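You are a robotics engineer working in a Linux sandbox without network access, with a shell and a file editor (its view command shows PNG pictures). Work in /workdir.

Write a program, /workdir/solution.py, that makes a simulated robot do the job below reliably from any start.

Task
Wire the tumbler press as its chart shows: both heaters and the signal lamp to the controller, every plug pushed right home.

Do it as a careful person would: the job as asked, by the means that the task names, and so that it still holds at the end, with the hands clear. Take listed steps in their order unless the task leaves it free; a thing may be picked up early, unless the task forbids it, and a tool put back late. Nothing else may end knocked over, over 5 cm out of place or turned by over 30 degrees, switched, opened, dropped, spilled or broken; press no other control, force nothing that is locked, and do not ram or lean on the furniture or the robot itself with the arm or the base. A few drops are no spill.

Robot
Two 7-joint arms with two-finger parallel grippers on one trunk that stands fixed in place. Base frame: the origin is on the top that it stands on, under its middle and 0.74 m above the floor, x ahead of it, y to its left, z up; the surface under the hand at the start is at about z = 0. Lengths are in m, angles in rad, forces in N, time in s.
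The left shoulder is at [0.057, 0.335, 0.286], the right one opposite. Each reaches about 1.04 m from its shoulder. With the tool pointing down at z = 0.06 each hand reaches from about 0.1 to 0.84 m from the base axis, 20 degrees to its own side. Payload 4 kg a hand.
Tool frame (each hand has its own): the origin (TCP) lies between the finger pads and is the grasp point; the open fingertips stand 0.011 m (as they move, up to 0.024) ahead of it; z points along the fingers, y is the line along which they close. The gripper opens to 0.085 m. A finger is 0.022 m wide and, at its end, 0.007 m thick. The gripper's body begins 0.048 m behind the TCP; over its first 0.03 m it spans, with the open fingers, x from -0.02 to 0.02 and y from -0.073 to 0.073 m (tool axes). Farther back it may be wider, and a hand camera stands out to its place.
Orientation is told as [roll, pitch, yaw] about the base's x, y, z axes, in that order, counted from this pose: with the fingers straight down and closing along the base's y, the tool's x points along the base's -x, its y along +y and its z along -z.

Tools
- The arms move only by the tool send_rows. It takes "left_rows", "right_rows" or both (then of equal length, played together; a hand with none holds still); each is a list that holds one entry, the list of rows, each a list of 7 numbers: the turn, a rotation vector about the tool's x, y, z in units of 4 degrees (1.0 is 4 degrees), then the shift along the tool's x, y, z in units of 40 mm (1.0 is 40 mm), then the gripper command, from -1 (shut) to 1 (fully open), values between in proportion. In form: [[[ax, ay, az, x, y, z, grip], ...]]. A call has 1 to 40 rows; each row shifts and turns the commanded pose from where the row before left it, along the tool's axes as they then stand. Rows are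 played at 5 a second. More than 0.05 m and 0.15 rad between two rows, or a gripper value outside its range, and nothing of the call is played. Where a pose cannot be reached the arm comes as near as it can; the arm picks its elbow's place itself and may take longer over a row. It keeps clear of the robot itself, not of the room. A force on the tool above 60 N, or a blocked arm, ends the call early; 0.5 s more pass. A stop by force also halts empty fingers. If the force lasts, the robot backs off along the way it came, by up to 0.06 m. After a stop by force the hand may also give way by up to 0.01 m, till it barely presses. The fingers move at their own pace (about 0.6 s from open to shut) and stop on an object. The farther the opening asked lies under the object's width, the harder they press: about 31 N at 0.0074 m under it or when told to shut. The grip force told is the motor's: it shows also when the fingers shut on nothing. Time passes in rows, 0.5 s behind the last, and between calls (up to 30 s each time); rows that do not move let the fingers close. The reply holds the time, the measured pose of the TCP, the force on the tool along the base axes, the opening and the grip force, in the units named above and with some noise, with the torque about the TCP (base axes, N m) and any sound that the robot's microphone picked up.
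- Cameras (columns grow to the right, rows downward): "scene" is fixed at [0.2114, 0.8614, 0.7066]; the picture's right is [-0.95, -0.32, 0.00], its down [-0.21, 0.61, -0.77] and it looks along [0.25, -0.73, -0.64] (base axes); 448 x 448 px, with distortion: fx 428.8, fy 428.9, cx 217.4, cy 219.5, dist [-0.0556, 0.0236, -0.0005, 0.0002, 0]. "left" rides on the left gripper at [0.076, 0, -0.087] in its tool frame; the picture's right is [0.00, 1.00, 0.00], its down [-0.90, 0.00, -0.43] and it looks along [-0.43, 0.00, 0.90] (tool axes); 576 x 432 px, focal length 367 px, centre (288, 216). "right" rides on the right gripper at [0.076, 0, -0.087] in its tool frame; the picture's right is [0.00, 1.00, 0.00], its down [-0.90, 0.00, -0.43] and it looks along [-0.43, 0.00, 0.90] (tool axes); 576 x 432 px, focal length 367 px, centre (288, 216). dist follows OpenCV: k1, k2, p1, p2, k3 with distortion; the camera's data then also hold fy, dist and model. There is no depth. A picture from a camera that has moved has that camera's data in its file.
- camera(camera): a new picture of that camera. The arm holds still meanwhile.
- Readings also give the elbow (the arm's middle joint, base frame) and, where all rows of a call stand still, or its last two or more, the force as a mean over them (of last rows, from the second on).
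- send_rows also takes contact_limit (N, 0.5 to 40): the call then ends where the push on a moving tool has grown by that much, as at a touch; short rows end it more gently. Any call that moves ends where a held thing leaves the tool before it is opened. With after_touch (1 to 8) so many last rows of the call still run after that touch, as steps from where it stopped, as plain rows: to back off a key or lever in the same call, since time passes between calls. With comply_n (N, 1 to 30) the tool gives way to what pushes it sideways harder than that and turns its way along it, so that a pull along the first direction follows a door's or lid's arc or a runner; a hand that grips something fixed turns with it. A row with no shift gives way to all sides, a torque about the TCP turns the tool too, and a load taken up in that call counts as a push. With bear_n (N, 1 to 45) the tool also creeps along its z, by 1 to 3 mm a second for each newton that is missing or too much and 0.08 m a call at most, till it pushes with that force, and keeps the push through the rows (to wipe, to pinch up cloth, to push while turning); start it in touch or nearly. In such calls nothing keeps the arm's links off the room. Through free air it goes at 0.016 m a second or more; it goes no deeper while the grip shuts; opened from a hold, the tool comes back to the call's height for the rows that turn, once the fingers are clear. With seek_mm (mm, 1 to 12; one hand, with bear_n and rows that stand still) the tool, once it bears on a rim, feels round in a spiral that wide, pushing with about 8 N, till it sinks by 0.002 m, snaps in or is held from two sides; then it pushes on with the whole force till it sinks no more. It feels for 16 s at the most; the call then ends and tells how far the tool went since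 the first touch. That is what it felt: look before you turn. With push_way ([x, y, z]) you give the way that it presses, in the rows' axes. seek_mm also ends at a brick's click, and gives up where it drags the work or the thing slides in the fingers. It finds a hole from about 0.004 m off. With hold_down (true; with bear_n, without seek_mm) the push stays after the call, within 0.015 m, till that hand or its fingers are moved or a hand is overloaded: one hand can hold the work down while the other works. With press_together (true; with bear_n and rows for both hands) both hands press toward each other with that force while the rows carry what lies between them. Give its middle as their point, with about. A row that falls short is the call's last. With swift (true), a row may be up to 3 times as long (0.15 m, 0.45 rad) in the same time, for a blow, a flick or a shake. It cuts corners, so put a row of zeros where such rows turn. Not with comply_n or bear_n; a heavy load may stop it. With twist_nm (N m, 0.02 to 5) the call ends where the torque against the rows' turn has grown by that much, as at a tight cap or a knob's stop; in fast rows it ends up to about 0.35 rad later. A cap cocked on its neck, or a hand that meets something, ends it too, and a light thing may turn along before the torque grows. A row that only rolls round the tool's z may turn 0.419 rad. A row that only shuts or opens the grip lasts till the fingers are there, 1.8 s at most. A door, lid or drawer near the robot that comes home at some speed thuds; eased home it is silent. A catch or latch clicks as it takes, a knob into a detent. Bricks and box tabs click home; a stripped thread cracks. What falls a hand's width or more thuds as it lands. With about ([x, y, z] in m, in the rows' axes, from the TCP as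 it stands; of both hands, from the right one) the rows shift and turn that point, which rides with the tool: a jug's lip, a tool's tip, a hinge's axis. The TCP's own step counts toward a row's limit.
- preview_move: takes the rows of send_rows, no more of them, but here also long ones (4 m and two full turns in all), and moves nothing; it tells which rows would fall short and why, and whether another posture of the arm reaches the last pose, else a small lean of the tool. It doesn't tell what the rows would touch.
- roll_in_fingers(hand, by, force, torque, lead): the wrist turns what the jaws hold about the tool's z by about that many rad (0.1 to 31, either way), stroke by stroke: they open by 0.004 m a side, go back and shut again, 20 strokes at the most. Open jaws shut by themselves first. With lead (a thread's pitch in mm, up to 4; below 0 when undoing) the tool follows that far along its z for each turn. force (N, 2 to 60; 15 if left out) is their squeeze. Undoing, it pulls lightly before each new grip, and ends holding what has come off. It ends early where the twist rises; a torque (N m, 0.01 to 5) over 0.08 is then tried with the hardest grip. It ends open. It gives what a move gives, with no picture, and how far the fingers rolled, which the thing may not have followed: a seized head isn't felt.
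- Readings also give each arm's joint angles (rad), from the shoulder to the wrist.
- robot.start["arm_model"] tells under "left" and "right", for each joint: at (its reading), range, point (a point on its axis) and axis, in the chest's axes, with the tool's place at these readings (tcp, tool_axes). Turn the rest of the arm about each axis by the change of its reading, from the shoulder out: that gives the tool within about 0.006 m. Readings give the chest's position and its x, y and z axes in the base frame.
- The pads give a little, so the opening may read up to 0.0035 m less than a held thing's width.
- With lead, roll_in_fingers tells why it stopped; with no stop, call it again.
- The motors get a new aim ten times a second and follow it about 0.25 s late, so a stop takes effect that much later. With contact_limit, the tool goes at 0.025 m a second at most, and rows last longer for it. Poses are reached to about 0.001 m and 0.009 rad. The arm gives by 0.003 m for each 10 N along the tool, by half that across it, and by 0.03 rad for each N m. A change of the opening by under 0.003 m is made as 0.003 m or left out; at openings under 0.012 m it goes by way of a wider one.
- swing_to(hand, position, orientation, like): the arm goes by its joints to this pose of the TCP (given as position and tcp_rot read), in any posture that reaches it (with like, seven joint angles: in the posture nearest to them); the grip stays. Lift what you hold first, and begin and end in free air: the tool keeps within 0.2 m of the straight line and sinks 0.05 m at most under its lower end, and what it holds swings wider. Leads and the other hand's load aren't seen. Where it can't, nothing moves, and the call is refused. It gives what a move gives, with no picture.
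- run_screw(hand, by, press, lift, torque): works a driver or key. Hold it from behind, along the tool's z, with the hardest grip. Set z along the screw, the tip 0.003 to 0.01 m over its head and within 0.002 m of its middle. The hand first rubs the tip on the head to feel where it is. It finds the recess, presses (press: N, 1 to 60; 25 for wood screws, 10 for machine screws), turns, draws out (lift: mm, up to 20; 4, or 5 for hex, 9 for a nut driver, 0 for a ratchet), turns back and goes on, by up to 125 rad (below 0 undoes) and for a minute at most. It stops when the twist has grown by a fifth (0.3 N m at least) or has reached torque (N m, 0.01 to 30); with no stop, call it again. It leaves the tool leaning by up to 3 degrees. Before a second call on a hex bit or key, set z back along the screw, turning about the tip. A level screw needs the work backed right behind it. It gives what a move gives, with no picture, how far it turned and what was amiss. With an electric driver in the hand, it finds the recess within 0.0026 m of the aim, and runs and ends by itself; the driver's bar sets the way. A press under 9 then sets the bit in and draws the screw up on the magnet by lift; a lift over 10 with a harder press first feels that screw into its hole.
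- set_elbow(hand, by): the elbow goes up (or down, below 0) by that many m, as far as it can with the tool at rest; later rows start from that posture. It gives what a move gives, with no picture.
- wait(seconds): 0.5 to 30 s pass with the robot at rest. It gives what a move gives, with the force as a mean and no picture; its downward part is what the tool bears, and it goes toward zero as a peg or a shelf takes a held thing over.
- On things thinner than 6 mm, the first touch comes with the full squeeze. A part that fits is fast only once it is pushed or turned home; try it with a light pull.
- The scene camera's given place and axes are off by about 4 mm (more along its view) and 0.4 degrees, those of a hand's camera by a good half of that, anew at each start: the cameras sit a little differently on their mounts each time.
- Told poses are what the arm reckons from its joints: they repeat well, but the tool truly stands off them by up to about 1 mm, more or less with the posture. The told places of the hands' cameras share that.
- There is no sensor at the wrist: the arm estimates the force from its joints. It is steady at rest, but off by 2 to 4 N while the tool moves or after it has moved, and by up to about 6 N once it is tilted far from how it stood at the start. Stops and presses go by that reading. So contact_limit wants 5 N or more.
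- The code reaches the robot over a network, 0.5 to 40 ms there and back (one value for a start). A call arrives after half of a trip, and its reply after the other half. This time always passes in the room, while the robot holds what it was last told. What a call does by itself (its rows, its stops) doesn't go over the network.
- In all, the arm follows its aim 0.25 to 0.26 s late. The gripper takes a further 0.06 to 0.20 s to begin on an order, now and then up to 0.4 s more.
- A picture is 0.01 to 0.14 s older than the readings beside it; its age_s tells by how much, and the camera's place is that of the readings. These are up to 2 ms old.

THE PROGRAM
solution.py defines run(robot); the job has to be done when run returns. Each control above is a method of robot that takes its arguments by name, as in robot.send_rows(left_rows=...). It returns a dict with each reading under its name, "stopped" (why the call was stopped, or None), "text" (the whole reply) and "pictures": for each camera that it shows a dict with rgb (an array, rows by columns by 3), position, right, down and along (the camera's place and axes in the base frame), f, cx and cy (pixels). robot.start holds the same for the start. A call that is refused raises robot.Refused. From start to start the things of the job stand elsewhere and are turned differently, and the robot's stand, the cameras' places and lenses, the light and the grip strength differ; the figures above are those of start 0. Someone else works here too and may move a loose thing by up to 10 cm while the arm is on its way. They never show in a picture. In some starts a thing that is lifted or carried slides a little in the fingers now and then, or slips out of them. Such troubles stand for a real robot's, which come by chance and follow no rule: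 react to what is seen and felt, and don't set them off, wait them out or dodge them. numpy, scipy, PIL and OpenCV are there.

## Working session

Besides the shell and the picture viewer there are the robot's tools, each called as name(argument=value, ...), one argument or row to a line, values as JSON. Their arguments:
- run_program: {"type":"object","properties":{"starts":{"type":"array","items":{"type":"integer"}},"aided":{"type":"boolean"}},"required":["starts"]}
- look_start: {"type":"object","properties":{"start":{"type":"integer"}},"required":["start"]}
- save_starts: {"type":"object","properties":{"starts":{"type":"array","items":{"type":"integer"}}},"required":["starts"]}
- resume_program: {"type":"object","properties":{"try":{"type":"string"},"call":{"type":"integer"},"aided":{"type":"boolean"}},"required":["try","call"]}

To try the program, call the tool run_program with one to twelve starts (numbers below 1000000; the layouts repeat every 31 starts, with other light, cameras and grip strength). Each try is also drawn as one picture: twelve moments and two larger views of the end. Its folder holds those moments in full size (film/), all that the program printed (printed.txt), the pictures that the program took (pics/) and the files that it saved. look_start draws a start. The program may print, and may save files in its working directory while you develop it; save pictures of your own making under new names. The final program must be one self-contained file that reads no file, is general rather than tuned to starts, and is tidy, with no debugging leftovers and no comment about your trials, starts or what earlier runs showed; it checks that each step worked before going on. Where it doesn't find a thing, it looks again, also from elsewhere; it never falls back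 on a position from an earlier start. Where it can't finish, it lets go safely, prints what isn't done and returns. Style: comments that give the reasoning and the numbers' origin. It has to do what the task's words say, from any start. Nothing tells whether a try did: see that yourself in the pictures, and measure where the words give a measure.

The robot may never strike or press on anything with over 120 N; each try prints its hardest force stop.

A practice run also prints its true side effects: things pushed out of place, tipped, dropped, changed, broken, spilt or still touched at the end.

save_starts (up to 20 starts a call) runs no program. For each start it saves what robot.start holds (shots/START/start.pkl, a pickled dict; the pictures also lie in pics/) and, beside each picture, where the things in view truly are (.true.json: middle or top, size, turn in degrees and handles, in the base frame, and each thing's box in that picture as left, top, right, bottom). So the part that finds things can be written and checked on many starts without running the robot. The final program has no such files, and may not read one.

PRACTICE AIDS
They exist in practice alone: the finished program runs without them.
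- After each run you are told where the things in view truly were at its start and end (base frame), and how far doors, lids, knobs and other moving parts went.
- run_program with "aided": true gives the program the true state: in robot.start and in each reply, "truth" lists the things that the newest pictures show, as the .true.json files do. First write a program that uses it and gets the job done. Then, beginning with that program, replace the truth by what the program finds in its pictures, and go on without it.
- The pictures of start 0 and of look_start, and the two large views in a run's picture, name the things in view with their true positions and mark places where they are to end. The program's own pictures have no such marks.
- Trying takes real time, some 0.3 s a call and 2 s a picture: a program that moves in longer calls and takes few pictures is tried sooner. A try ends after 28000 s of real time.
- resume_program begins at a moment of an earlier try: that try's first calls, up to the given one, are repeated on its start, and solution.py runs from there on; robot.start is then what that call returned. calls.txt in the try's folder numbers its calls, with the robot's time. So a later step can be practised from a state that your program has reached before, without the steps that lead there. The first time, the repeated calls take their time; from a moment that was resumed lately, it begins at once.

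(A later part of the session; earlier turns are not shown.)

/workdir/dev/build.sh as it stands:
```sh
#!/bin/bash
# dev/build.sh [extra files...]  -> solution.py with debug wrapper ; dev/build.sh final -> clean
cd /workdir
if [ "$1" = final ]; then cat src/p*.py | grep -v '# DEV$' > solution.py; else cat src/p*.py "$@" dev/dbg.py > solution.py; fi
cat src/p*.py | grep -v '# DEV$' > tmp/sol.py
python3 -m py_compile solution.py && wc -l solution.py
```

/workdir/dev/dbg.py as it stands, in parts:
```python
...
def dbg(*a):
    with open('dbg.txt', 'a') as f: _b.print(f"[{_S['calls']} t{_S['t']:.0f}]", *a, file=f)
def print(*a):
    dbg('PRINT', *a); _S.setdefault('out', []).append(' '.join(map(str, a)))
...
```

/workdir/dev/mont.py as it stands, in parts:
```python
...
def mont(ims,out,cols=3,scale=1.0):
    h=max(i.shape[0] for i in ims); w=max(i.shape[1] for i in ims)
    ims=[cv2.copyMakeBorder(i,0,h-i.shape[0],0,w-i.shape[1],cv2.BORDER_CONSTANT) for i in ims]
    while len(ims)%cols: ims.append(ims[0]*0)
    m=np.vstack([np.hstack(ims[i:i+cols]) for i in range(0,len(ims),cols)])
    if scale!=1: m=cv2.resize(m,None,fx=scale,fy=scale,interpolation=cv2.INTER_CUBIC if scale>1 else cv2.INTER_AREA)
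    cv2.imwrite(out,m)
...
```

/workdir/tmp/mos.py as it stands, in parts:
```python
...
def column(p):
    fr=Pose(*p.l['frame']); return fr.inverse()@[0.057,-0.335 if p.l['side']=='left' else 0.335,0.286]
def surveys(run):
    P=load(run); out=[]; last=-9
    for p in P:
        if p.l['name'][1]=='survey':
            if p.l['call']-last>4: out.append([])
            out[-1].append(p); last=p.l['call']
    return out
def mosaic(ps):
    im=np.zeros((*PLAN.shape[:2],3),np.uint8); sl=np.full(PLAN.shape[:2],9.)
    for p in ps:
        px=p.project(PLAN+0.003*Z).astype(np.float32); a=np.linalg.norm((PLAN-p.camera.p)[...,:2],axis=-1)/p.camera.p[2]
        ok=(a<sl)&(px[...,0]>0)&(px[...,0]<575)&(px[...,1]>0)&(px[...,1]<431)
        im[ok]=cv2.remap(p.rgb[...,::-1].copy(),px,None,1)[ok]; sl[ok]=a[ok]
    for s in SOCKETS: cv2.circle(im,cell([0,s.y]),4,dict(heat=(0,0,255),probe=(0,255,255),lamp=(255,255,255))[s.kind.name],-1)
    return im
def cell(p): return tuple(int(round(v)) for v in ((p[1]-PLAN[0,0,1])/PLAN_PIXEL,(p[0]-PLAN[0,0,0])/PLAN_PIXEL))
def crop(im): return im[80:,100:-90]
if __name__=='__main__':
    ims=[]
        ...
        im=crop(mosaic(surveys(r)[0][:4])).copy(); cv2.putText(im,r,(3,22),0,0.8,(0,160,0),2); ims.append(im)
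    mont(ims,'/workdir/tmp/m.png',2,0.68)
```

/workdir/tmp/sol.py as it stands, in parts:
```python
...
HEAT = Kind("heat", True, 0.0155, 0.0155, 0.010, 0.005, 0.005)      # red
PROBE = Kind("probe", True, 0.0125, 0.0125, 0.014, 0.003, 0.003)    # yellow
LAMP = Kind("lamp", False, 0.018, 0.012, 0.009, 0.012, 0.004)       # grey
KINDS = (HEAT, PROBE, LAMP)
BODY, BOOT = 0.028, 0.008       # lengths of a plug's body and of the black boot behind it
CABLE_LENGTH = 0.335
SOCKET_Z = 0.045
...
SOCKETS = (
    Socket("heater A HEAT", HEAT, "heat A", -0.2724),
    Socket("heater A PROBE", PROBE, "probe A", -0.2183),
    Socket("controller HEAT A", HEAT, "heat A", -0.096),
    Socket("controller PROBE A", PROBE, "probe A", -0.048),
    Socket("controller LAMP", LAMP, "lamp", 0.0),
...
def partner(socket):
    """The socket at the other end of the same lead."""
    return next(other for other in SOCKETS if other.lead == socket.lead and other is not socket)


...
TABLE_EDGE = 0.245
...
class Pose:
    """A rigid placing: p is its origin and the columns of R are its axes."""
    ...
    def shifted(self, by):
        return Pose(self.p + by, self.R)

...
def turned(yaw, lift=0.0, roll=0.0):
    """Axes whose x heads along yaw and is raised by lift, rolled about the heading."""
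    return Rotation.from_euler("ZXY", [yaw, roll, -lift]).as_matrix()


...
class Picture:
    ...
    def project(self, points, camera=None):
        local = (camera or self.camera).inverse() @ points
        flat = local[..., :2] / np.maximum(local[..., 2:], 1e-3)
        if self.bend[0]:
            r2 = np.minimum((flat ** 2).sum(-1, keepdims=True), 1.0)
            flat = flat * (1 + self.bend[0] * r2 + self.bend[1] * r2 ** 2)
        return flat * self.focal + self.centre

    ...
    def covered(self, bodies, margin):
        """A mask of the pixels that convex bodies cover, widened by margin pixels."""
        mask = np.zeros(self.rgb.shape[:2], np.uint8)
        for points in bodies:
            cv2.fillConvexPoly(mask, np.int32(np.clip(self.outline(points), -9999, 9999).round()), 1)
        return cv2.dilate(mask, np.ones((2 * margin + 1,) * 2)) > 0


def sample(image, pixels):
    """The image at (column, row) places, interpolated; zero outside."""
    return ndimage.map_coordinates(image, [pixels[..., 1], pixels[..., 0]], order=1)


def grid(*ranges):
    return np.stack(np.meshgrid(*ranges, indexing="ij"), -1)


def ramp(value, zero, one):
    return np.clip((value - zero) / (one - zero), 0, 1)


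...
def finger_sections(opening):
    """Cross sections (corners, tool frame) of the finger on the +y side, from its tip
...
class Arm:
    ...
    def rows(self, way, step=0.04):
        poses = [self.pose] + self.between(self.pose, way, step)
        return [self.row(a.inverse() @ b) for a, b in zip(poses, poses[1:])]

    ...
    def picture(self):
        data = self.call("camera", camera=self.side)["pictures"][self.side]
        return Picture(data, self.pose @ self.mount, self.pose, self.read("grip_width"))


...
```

```bash
cd /workdir && cp -r src src_v1 && cat > src/p3_see.py <<'E'


# ---------------------------------------------------------------------------
# Seeing plugs
# ---------------------------------------------------------------------------

@dataclass(eq=False)
class Plug:
    """A plug's pose has its origin in the middle of the body and x along the pin."""
    kind: Kind
    pose: Pose
    fit: float = 0.0


def plug_part(kind, part):
    """Points that span the "body", "boot" or "pin" of a plug."""
    if part == "body" and not kind.round:
        half = np.array([BODY, kind.width, kind.height]) / 2     # with edges bevelled by 1.7 mm
        return np.array([signs * (half - 0.0017 * (1 - axis)) for axis in np.eye(3)
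                         for signs in itertools.product((-1, 1), repeat=3)])
    if part == "boot":
        ends = ((-BODY / 2 - BOOT, 0.006, 0.006), (-BODY / 2, 0.008, 0.008))
    elif part == "pin":
        height = kind.pin_width if kind.round else 0.0045
        ends = [(x, kind.pin_width, height) for x in (BODY / 2, BODY / 2 + kind.pin)]
    else:
        ends = [(x, kind.width - 0.0005, kind.height - 0.0005) for x in (-BODY / 2, BODY / 2)]
    if kind.round or part == "boot":
        rim = [(math.cos(a), math.sin(a)) for a in np.arange(24) * math.pi / 12]
    else:
        rim = list(itertools.product((-1, 1), repeat=2))
    return np.array([(x, y * w / 2, z * h / 2) for x, w, h in ends for y, z in rim])


PARTS = {(kind, part): plug_part(kind, part) for kind in KINDS for part in ("body", "boot", "pin")}
BOOT_END = np.array([-BODY / 2 - BOOT, 0, 0])

# A plan of the table in front of the press and beside its ends.
PLAN_PIXEL = 0.001
PLAN = grid(np.arange(-0.1, 0.26, PLAN_PIXEL), np.arange(-0.64, 0.68, PLAN_PIXEL), [0.0])[:, :, 0]


def plan_cells(points):
    return (np.asarray(points)[..., 1::-1] - PLAN[0, 0, 1::-1]) / PLAN_PIXEL


def on_plan(image, points):
    return sample(image, plan_cells(points).round())


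def seated_pose(socket):
    return Pose([BODY / 2, socket.y, SOCKET_Z], turned(math.pi))


def area_sum(image):
    """A function that sums the image inside a convex outline, to a fraction of a pixel:
    on each of 48 scan lines it takes the difference of the row's running sum."""
    running = np.pad(np.cumsum(image, 1, float) - image / 2, ((0, 0), (0, 200)), "edge")
    steps = (np.arange(48)[:, None] + 0.5) / 48

    def inside(outline):
        (columns, rows), (right, down) = outline.T, (np.roll(outline, -1, 0) - outline).T
        lines = rows.min() + steps * np.ptp(rows)
        t = (lines - rows) / np.where(down == 0, 1e-9, down)
        cuts = np.where((t >= 0) & (t <= 1), columns + t * right, np.nan)
        ends = [np.column_stack([end(cuts, axis=1), lines]) for end in (np.nanmin, np.nanmax)]
        return (sample(running, ends[1]) - sample(running, ends[0])).mean() * np.ptp(rows)
    return inside


def descend(cost, start=(0, 0, 0)):
    """The nearest minimum of a cost of three numbers, for each of which 1 is a fair step."""
    return minimize(cost, start, method="Nelder-Mead", options=dict(
        initial_simplex=start + np.vstack([np.zeros(3), np.eye(3)]), xatol=0.04, fatol=0.5)).x


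class View:
    """A hand's picture, sorted into the three leads' colours, black and bare table."""

    def __init__(self, picture, column, seated=()):
        self.picture = picture
        sections = finger_sections(picture.opening)
        self.fingers = picture.covered([picture.tool @ (np.concatenate(pair) * [1, side, 1])
                                        for pair in zip(sections, sections[1:]) for side in (1, -1)], 3)
        plugs = picture.covered([seated_pose(socket) @ PARTS[socket.kind, part]
                                 for socket in seated for part in ("body", "boot")], 3)
        self.table = self.table_pixels(column) & ~self.fingers
        self.open = self.table & ~plugs

        # Colours count against the table's, which takes out exposure and colour cast.
        rgb = cv2.GaussianBlur(picture.rgb.astype(np.float32), (0, 0), 0.8)
        table = rgb[self.open] if self.open.sum() > 5000 else rgb.reshape(-1, 3)
        table = table[np.argsort(table.sum(1))[int(0.3 * len(table)):int(0.7 * len(table))]]
        self.rgb = rgb / np.median(table, axis=0)
        red, green, blue = cv2.split(self.rgb)
        light = self.rgb.mean(2)
        # Closing over 50 mm wipes out leads and leaves the table with its soft shadows.
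        size = int(0.05 * picture.focal[0] / picture.camera.p[2]) | 1
        ground = cv2.morphologyEx(cv2.GaussianBlur(light, (0, 0), 1.5), cv2.MORPH_CLOSE,
                                  np.ones((size, size))) + 1e-3
        # Red and yellow plugs measure 0.5 on their scales. Grey ones are 0.06 bluer than
        # the table, as its highlights are, but darker; shadows are darker but warmer.
        bluish = cv2.GaussianBlur((blue - red) / (blue + red + 0.05), (0, 0), 0.8)
        self.black = ramp(self.rgb.max(2) / ground, 0.5, 0.33)
        self.colour = {
            HEAT: ramp((red - green) / (red + green + 0.05), 0.14, 0.3),
            PROBE: ramp((green - blue) / (green + blue + 0.05), 0.16, 0.34),
            LAMP: (ramp(bluish, 0.008, 0.03) * ramp(light / ground, 0.96, 0.88)
                   * ramp(light / ground, 0.25, 0.35))}

    def table_pixels(self, column):
        """Where the picture shows table rather than the press, the floor or the column."""
        eye, rays = self.picture.camera.p, self.picture.rays()
        run = rays[..., :2] * eye[2] / np.maximum(-rays[..., 2:], 1e-3)
        x, y = np.moveaxis(eye[:2] + run, -1, 0)
        front_y = eye[1] + run[..., 1] * eye[0] / np.maximum(eye[0] - x, 1e-3)
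        beside = (np.maximum(y, front_y) < -0.325) | (np.minimum(y, front_y) > 0.42)
        to_column = column[:2] - eye[:2]
        nearest = np.clip(run @ to_column / ((run ** 2).sum(-1) + 1e-9), 0, 1)[..., None] * run
        return (((x > 0) | beside) & (x > -0.15) & (x < TABLE_EDGE + 0.005) & (abs(y) < 0.7)
                & (np.linalg.norm(nearest - to_column, axis=-1) > 0.056))

    def evidence(self, kind, where):
        """Sums, over an outline, of what speaks for a plug's body and for its boot.
        What another lead, the fingers or the press may hide counts neither way."""
        own = self.colour[kind]
        others = sum(self.colour[k] for k in KINDS if k is not kind)
        return (area_sum(np.clip(2 * own + 0.9 * others - 1, -1, 1) * where),
                area_sum(np.clip(2 * self.black + own + others - 1, -1, 1) * where))

    def sharpness(self, kind, where):
        """A function that scores a plug's pose by how the picture lightens outward across
        its outlines. By Gauss's theorem that is the gradient's divergence summed inside."""
        def across(light):
            right, down = np.gradient(light, axis=1), np.gradient(light, axis=0)
            scale = where / np.maximum(np.hypot(right, down), 0.12)     # no edge counts over 1
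            return area_sum(np.gradient(right * scale, axis=1) + np.gradient(down * scale, axis=0))

        # Bodies are dark in their weakest colour, the boot even in its strongest.
        body, boot = across(self.rgb.min(2)), across(self.rgb.max(2))
        # The metal pin, seen over the body's front edge, may be dark or as bright as the table.
        nose = PARTS[kind, "pin"].copy()
        nose[:len(nose) // 2, 2] = kind.height / 2 - 0.001
        outline = self.picture.outline
        return lambda pose: (body(outline(pose @ PARTS[kind, "body"])) + max(body(outline(pose @ nose)), 0)
                             + boot(outline(pose @ PARTS[kind, "boot"])))

    def plugs(self, kind):
        """The plugs of a kind that lie on the table."""
        own = self.colour[kind] * self.open
        body, boot = self.evidence(kind, self.open)
        cable = cv2.dilate(own, np.ones((5, 5)))
        found = []
        for start in self.blobs(kind, own):
            fits = [self.fit_lying(kind, start + [0, 0, turn], body, boot, cable)
                    for turn in (0, math.pi)]
            found.append(max(fits, key=lambda plug: plug.fit))
        return [plug for plug in found if plug.fit > 0.45]

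    def blobs(self, kind, own):
        """(x, y, heading) of the places where a body-sized patch is mostly of its colour.
        A cable alone fills a third of such a patch."""
        plan = sample(own, self.picture.project(PLAN + Z * kind.height / 2))
        offsets = grid(*[np.arange(-15, 16) * PLAN_PIXEL] * 2)
        headings = np.arange(12) * math.pi / 12
        shares = []
        for heading in headings:
            patch = (abs(offsets @ turned(heading)[:2, :2]) < [0.013, 0.45 * kind.width]).all(-1)
            shares.append(cv2.filter2D(plan, -1, patch / patch.sum()))
        share = cv2.GaussianBlur(np.max(shares, axis=0), (0, 0), 1.5)
        peaks = np.argwhere((share > 0.48) & (share == cv2.dilate(share, np.ones((11, 11)))))
        peaks = sorted(peaks, key=lambda peak: -share[tuple(peak)])[:10]
        return [np.array([*PLAN[i, j, :2], headings[np.argmax([s[i, j] for s in shares])]])
                for i, j in peaks]

    def fit_lying(self, kind, start, body, boot, cable):
        """Fit a lying plug's outline from start. The black boot with the cable behind it
        tells the rear from the front, and a plug from two cables side by side."""
        def pose(v):
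            return Pose([*(start[:2] + v[:2] * 0.004), kind.height / 2], turned(start[2] + v[2] * 0.2))

        def outlines(v):
            return [self.picture.outline(pose(v) @ PARTS[kind, part]) for part in ("body", "boot")]

        def misfit(v):
            body_line, boot_line = outlines(v)
            return -body(body_line) - boot(boot_line)

        best = descend(misfit)
        body_line, boot_line = outlines(best)
        line = np.linspace(0.026, 0.034, 5)[:, None] * X
        behind, ahead = (sample(cable, self.picture.project(pose(best) @ (line * side))).mean()
                         for side in (-1, 1))
        return Plug(kind, pose(best), 0.7 * body(body_line) / cv2.contourArea(body_line)
                    + 0.3 * boot(boot_line) / cv2.contourArea(boot_line) + 0.15 * (behind - ahead))

    def sharpen(self, plug):
        """Refine a lying plug's pose by its edges: colour alone misses the shaded rear face."""
        sharpness = self.sharpness(plug.kind, ~self.fingers)

        def pose(v):
            return plug.pose @ Pose([0.001 * v[0], 0.001 * v[1], 0], turned(0.04 * v[2]))

        def cost(v):
            return np.dot(v, v) - sharpness(pose(v))

        return Plug(plug.kind, pose(descend(cost, min(np.arange(-4, 3)[:, None] * X, key=cost))), plug.fit)

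    def held(self, kind, expected):
        """How the plug sits between the pads (tool frame), or None if it does not show.
        It can only have slid or tipped in their plane. Depth along the camera's ray shows
        poorly, so of equal fits the one nearest to the expected pose wins."""
        sharpness = self.sharpness(kind, ~self.fingers)

        def pose(v):
            return expected @ Pose([0.001 * v[0], 0, 0.001 * v[1]], turned(0, 0.04 * v[2]))

        def cost(v):
            return 3 * math.sqrt(1 + np.square(v) @ [1.5, 1, 0.7]) - sharpness(self.picture.tool @ pose(v))

        tries = grid(np.arange(-8, 9, 2), np.arange(-8, 7, 2), np.arange(-9, 10, 1.5)).reshape(-1, 3)
        best = min((descend(cost, start) for start in sorted(tries, key=cost)[:3]), key=cost)
        dbg("in hand", best.round(1), round(sharpness(self.picture.tool @ pose(best))))  # DEV
        # The outline is about 150 pixels long; a true fit scores 100 or more.
        return pose(best) if sharpness(self.picture.tool @ pose(best)) > 65 else None

    def gap(self, socket):
        """How far the plug in a socket stands proud, or None if there is none. Only its
        rear half counts, which shows against the table and not in the glossy front."""
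        sharpness = self.sharpness(socket.kind, self.table)
        gap = max(np.arange(-0.002, socket.kind.pin, 0.0005),
                  key=lambda gap: sharpness(seated_pose(socket).shifted(gap * X)))
        pose = seated_pose(socket).shifted(gap * X)
        outline = self.picture.outline(pose @ PARTS[socket.kind, "body"])
        share = area_sum(self.colour[socket.kind] * self.table)(outline) / (area_sum(1.0 * self.table)(outline) + 1)
        _S.setdefault("gaps", []).append((socket.name, round(gap * 1000, 1), round(share, 2), round(sharpness(pose))))  # DEV
        return gap if share > 0.55 or sharpness(pose) > 25 else None
E
cat > src/p3b_cables.py <<'E'


# ---------------------------------------------------------------------------
# Seeing cables
# ---------------------------------------------------------------------------

LINK = 0.004        # a cable's course is a chain of points (x, y) this far apart


class Cables:
    """A plan of where the cables of each colour lie, from views with the plugs found in them."""

    def __init__(self, looks):
        pixels = [view.picture.project(PLAN + 0.003 * Z) for view, _ in looks]
        slants = []
        for (view, _), places in zip(looks, pixels):
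            eye = view.picture.camera.p
            slants.append(np.where(sample(view.open.astype(np.float32), places) > 0.99,
                                   np.linalg.norm((PLAN - eye)[..., :2], axis=-1) / eye[2], np.inf))
        steepest = np.min(slants, axis=0)
        self.unseen = np.isinf(steepest)
        self.colour = {kind: np.zeros(steepest.shape, np.float32) for kind in KINDS}
        for (view, plugs), places, slant in zip(looks, pixels, slants):
            for kind in KINDS:
                # Pins and boots pass for grey, so all plugs are left out of the grey map.
                parts = [plug.pose @ PARTS[plug.kind, part] for plug in plugs
                         for part in ("body",) * (plug.kind is kind) + ("boot", "pin") * (kind is LAMP)]
                cable = sample(view.colour[kind] * ~view.picture.covered(parts, 2), places)
                # The steepest view tells best. Views overlap a little, as a hanging cable
                # seems to lie farther off in each and might else fall between two.
                self.colour[kind] = np.maximum(self.colour[kind], cable * (slant < steepest + 0.12))

    def height(self):
        return np.max([kind.cable * (self.colour[kind] > 0.6) for kind in KINDS], axis=0)

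    def others(self, kind):
        return np.max([self.colour[other] for other in KINDS if other is not kind], axis=0)

    def follow(self, plug):
        """A cable's course from its plug on: a beam search for the smooth line, as long as the
        cable, that keeps best to its colour. Where it may be hidden costs less than bare table."""
        own = cv2.GaussianBlur(self.colour[plug.kind], (0, 0), 1.0)
        reward = np.minimum(2.6 * own + 0.8 * np.maximum(self.others(plug.kind), self.unseen), 2)
        turns = np.array([-0.32, -0.14, -0.05, 0, 0.05, 0.14, 0.32])
        lines = (plug.pose @ BOOT_END)[None, None, :2]
        headings, scores = np.array([plug.pose.heading + math.pi]), np.zeros(1)
        for _ in range(round(CABLE_LENGTH / LINK) - 2):
            parent = np.repeat(np.arange(len(lines)), len(turns))
            headings = (headings[:, None] + turns).ravel()
            tips = lines[parent, -1] + LINK * np.column_stack([np.cos(headings), np.sin(headings)])
            scores = (scores[:, None] - 7 * turns ** 2).ravel() + sample(reward, plan_cells(tips))
            # Of lines that have come to the same place and heading, only the best goes on.
            order = np.argsort(-scores)
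            states = np.column_stack([tips / 0.002, headings / 0.15]).round()[order]
            kept = order[np.sort(np.unique(states, axis=0, return_index=True)[1])[:250]]
            lines = np.concatenate([lines[parent[kept]], tips[kept, None]], 1)
            headings, scores = headings[kept], scores[kept]
        return lines[0]

    def beneath(self, kind, course):
        """Which points of a course are hidden by a cable of another colour."""
        return (on_plan(self.colour[kind], course) < 0.5) & (on_plan(self.others(kind), course) > 0.5)


def crossings(a, b):
    """The numbers of the links of line a that cross line b."""
    def sides(line, points):
        along, to = np.diff(line, axis=0)[:, None], points - line[:-1, None]
        return along[..., 0] * to[..., 1] > along[..., 1] * to[..., 0]
    return np.nonzero(np.diff(sides(a, b), axis=1) & np.diff(sides(b, a), axis=1).T)[0]
E
sed -i 's/cat src\/p\*.py/cat $(ls src\/p*.py | LC_ALL=C sort)/g' dev/build.sh; mv src/p3b_cables.py src/p4_cables.py; mv src/p4_plan.py src/p5_plan.py; dev/build.sh; cd tmp; cat > tr.py <<'E'
from mos import *
def seated_of(p):
    return {s for s in SOCKETS if any(np.linalg.norm(t[1]-[.014,s.y,.045])<.008 for t in p.l['truth'])}
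def analyse(ps):
    seated=set().union(*[seated_of(p) for p in ps]); looks=[]; sights=[]
    for p in ps:
        v=View(p,column(p),seated); pl=[q for k in KINDS for q in v.plugs(k)]; looks.append((v,pl))
        sights+=[(q.fit-0.6*np.linalg.norm((q.pose.p-p.camera.p)[:2]),q) for q in pl]
    plugs=[]
    for _,q in sorted(sights,key=lambda s:-s[0]):
        if all(o.kind is not q.kind or np.linalg.norm(o.pose.p-q.pose.p)>0.014 for o in plugs): plugs.append(q)
    return seated,looks,plugs,Cables(looks)
COL={HEAT:(0,0,255),PROBE:(0,200,255),LAMP:(255,120,0)}
def draw(ps,C,plugs):
    im=mosaic(ps)//2+100
    for k in KINDS: im[C.colour[k]>0.6]=np.array(COL[k])*0.6
    for q in plugs:
        c=C.follow(q); cv2.polylines(im,[np.int32(plan_cells(c)*16)],False,(0,255,0),1,cv2.LINE_AA,4); cv2.circle(im,cell(c[-1]),3,(255,0,255),-1)
        for u in c[C.beneath(q.kind,c)]: cv2.circle(im,cell(u),2,(255,255,255),-1)
        cv2.polylines(im,[cv2.convexHull(np.int32(plan_cells(q.pose@PARTS[q.kind,'body'])))],True,COL[q.kind],1)
    return crop(im).copy()
if __name__=='__main__':
    ims=[]
    for a in sys.argv[1:]:
        r,*n=a.split(':'); S=surveys(r)
        for i in map(int,n or [0]):
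            t0=time.time(); seated,looks,plugs,C=analyse(S[i]); t1=time.time(); im=draw(S[i],C,plugs+[Plug(s.kind,seated_pose(s)) for s in seated if partner(s) in seated and s.y<partner(s).y]); cv2.putText(im,f"{r} {S[i][0].l['call']}",(3,270),0,0.7,(0,120,0),2); ims.append(im)
    print(t1-t0,time.time()-t1)
    mont(ims,'/workdir/tmp/m.png',2,0.75)
E
python3 tr.py 018_start1 018_start6 015_start0:3:5:6:9 015_start11:1:3:4:7:9:12
```

```text
1450 solution.py
5.449567794799805 0.8674860000610352
```

View /workdir/tmp/m.png

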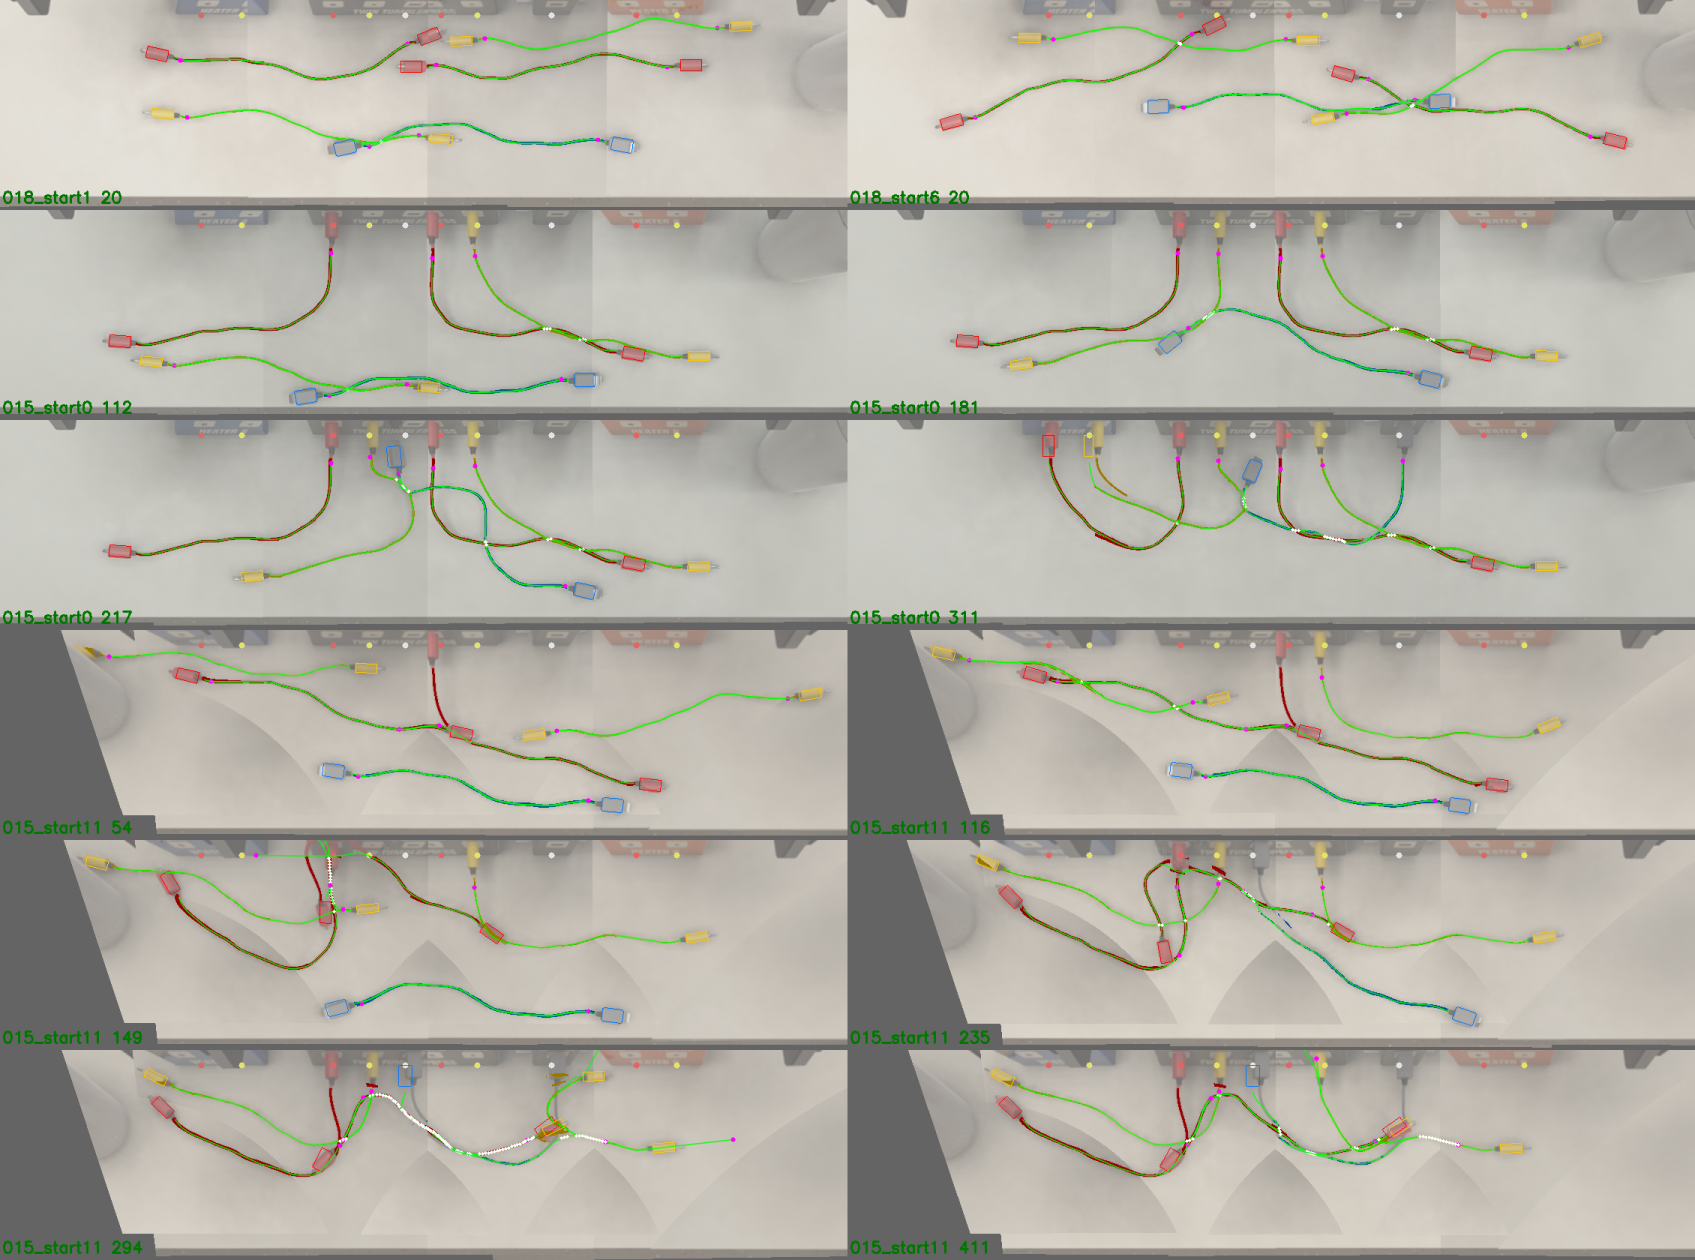

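```bash
cd /workdir/tmp && cat > gp.py <<'E'
from mos import *
from collections import defaultdict
R=defaultdict(list)
for r in sys.argv[1:]:
  for ps in surveys(r):
    ps=ps[:4]; V=[View(p,column(p)) for p in ps]
    for s in SOCKETS:
        v=min(V,key=lambda v:abs(v.picture.camera.p[1]-s.y))
        t=[t for t in v.picture.l['truth'] if np.linalg.norm(t[1]-[.016,s.y,.045])<.009]
        sh=v.sharpness(s.kind,v.table); gap=max(np.arange(-0.002,s.kind.pin,0.0005),key=lambda g:sh(seated_pose(s).shifted(g*X))); pose=seated_pose(s).shifted(gap*X)
        o=v.picture.outline(pose@PARTS[s.kind,'body']); share=area_sum(v.colour[s.kind]*v.table)(o)/(area_sum(1.*v.table)(o)+1)
        R[s.kind.name,bool(t)].append(((gap-(t[0][1][0]-(.014-(s.kind.pin-BOOT)/2)))*1000 if t else 0,share,sh(pose),gap*1000))
for k in sorted(R):
    a=np.array(R[k]); print(k,len(a),*[f"{n} {np.percentile(a[:,i],[0,10,50,90,100]).round(2 if i==1 else 1)}" for i,n in enumerate(('err','share','sharp','gap'))])
E
python3 gp.py 015_start0 015_start11 012_start0
```

```text
('heat', False) 114 err [0. 0. 0. 0. 0.] share [-0. -0.  0.  0.  0.] sharp [-0.2  0.7  1.7  7.5 19.2] gap [-2.  -2.   1.   9.5  9.5]
('heat', True) 118 err [-1.7 -0.9 -0.2  1.   2.2] share [0.12 0.88 0.9  0.92 0.93] sharp [12.  47.  60.5 69.5 74.8] gap [-1.  -0.5  0.   0.6  4.5]
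('lamp', False) 57 err [0. 0. 0. 0. 0.] share [0.   0.   0.   0.   0.08] sharp [-1.7  1.   2.2  5.4  5.7] gap [-2.  -1.5  4.5  8.5  8.5]
('lamp', True) 59 err [-0.2 -0.2  0.9  1.4  1.4] share [0.12 0.15 0.66 0.7  0.74] sharp [32.9 35.1 42.5 45.7 46.9] gap [0.  0.  0.5 1.  1. ]
('probe', False) 99 err [0. 0. 0. 0. 0.] share [-0.    0.    0.    0.    0.51] sharp [ 0.6  1.   1.5  6.2 14.6] gap [-2.  -2.   1.5 11.6 13.5]
('probe', True) 133 err [-0.9 -0.5  0.4  0.9  3.3] share [0.19 0.88 0.91 0.93 0.95] sharp [ 8.6 47.6 60.4 65.2 71.6] gap [-1.  -0.5  0.5  3.5  7. ]
```

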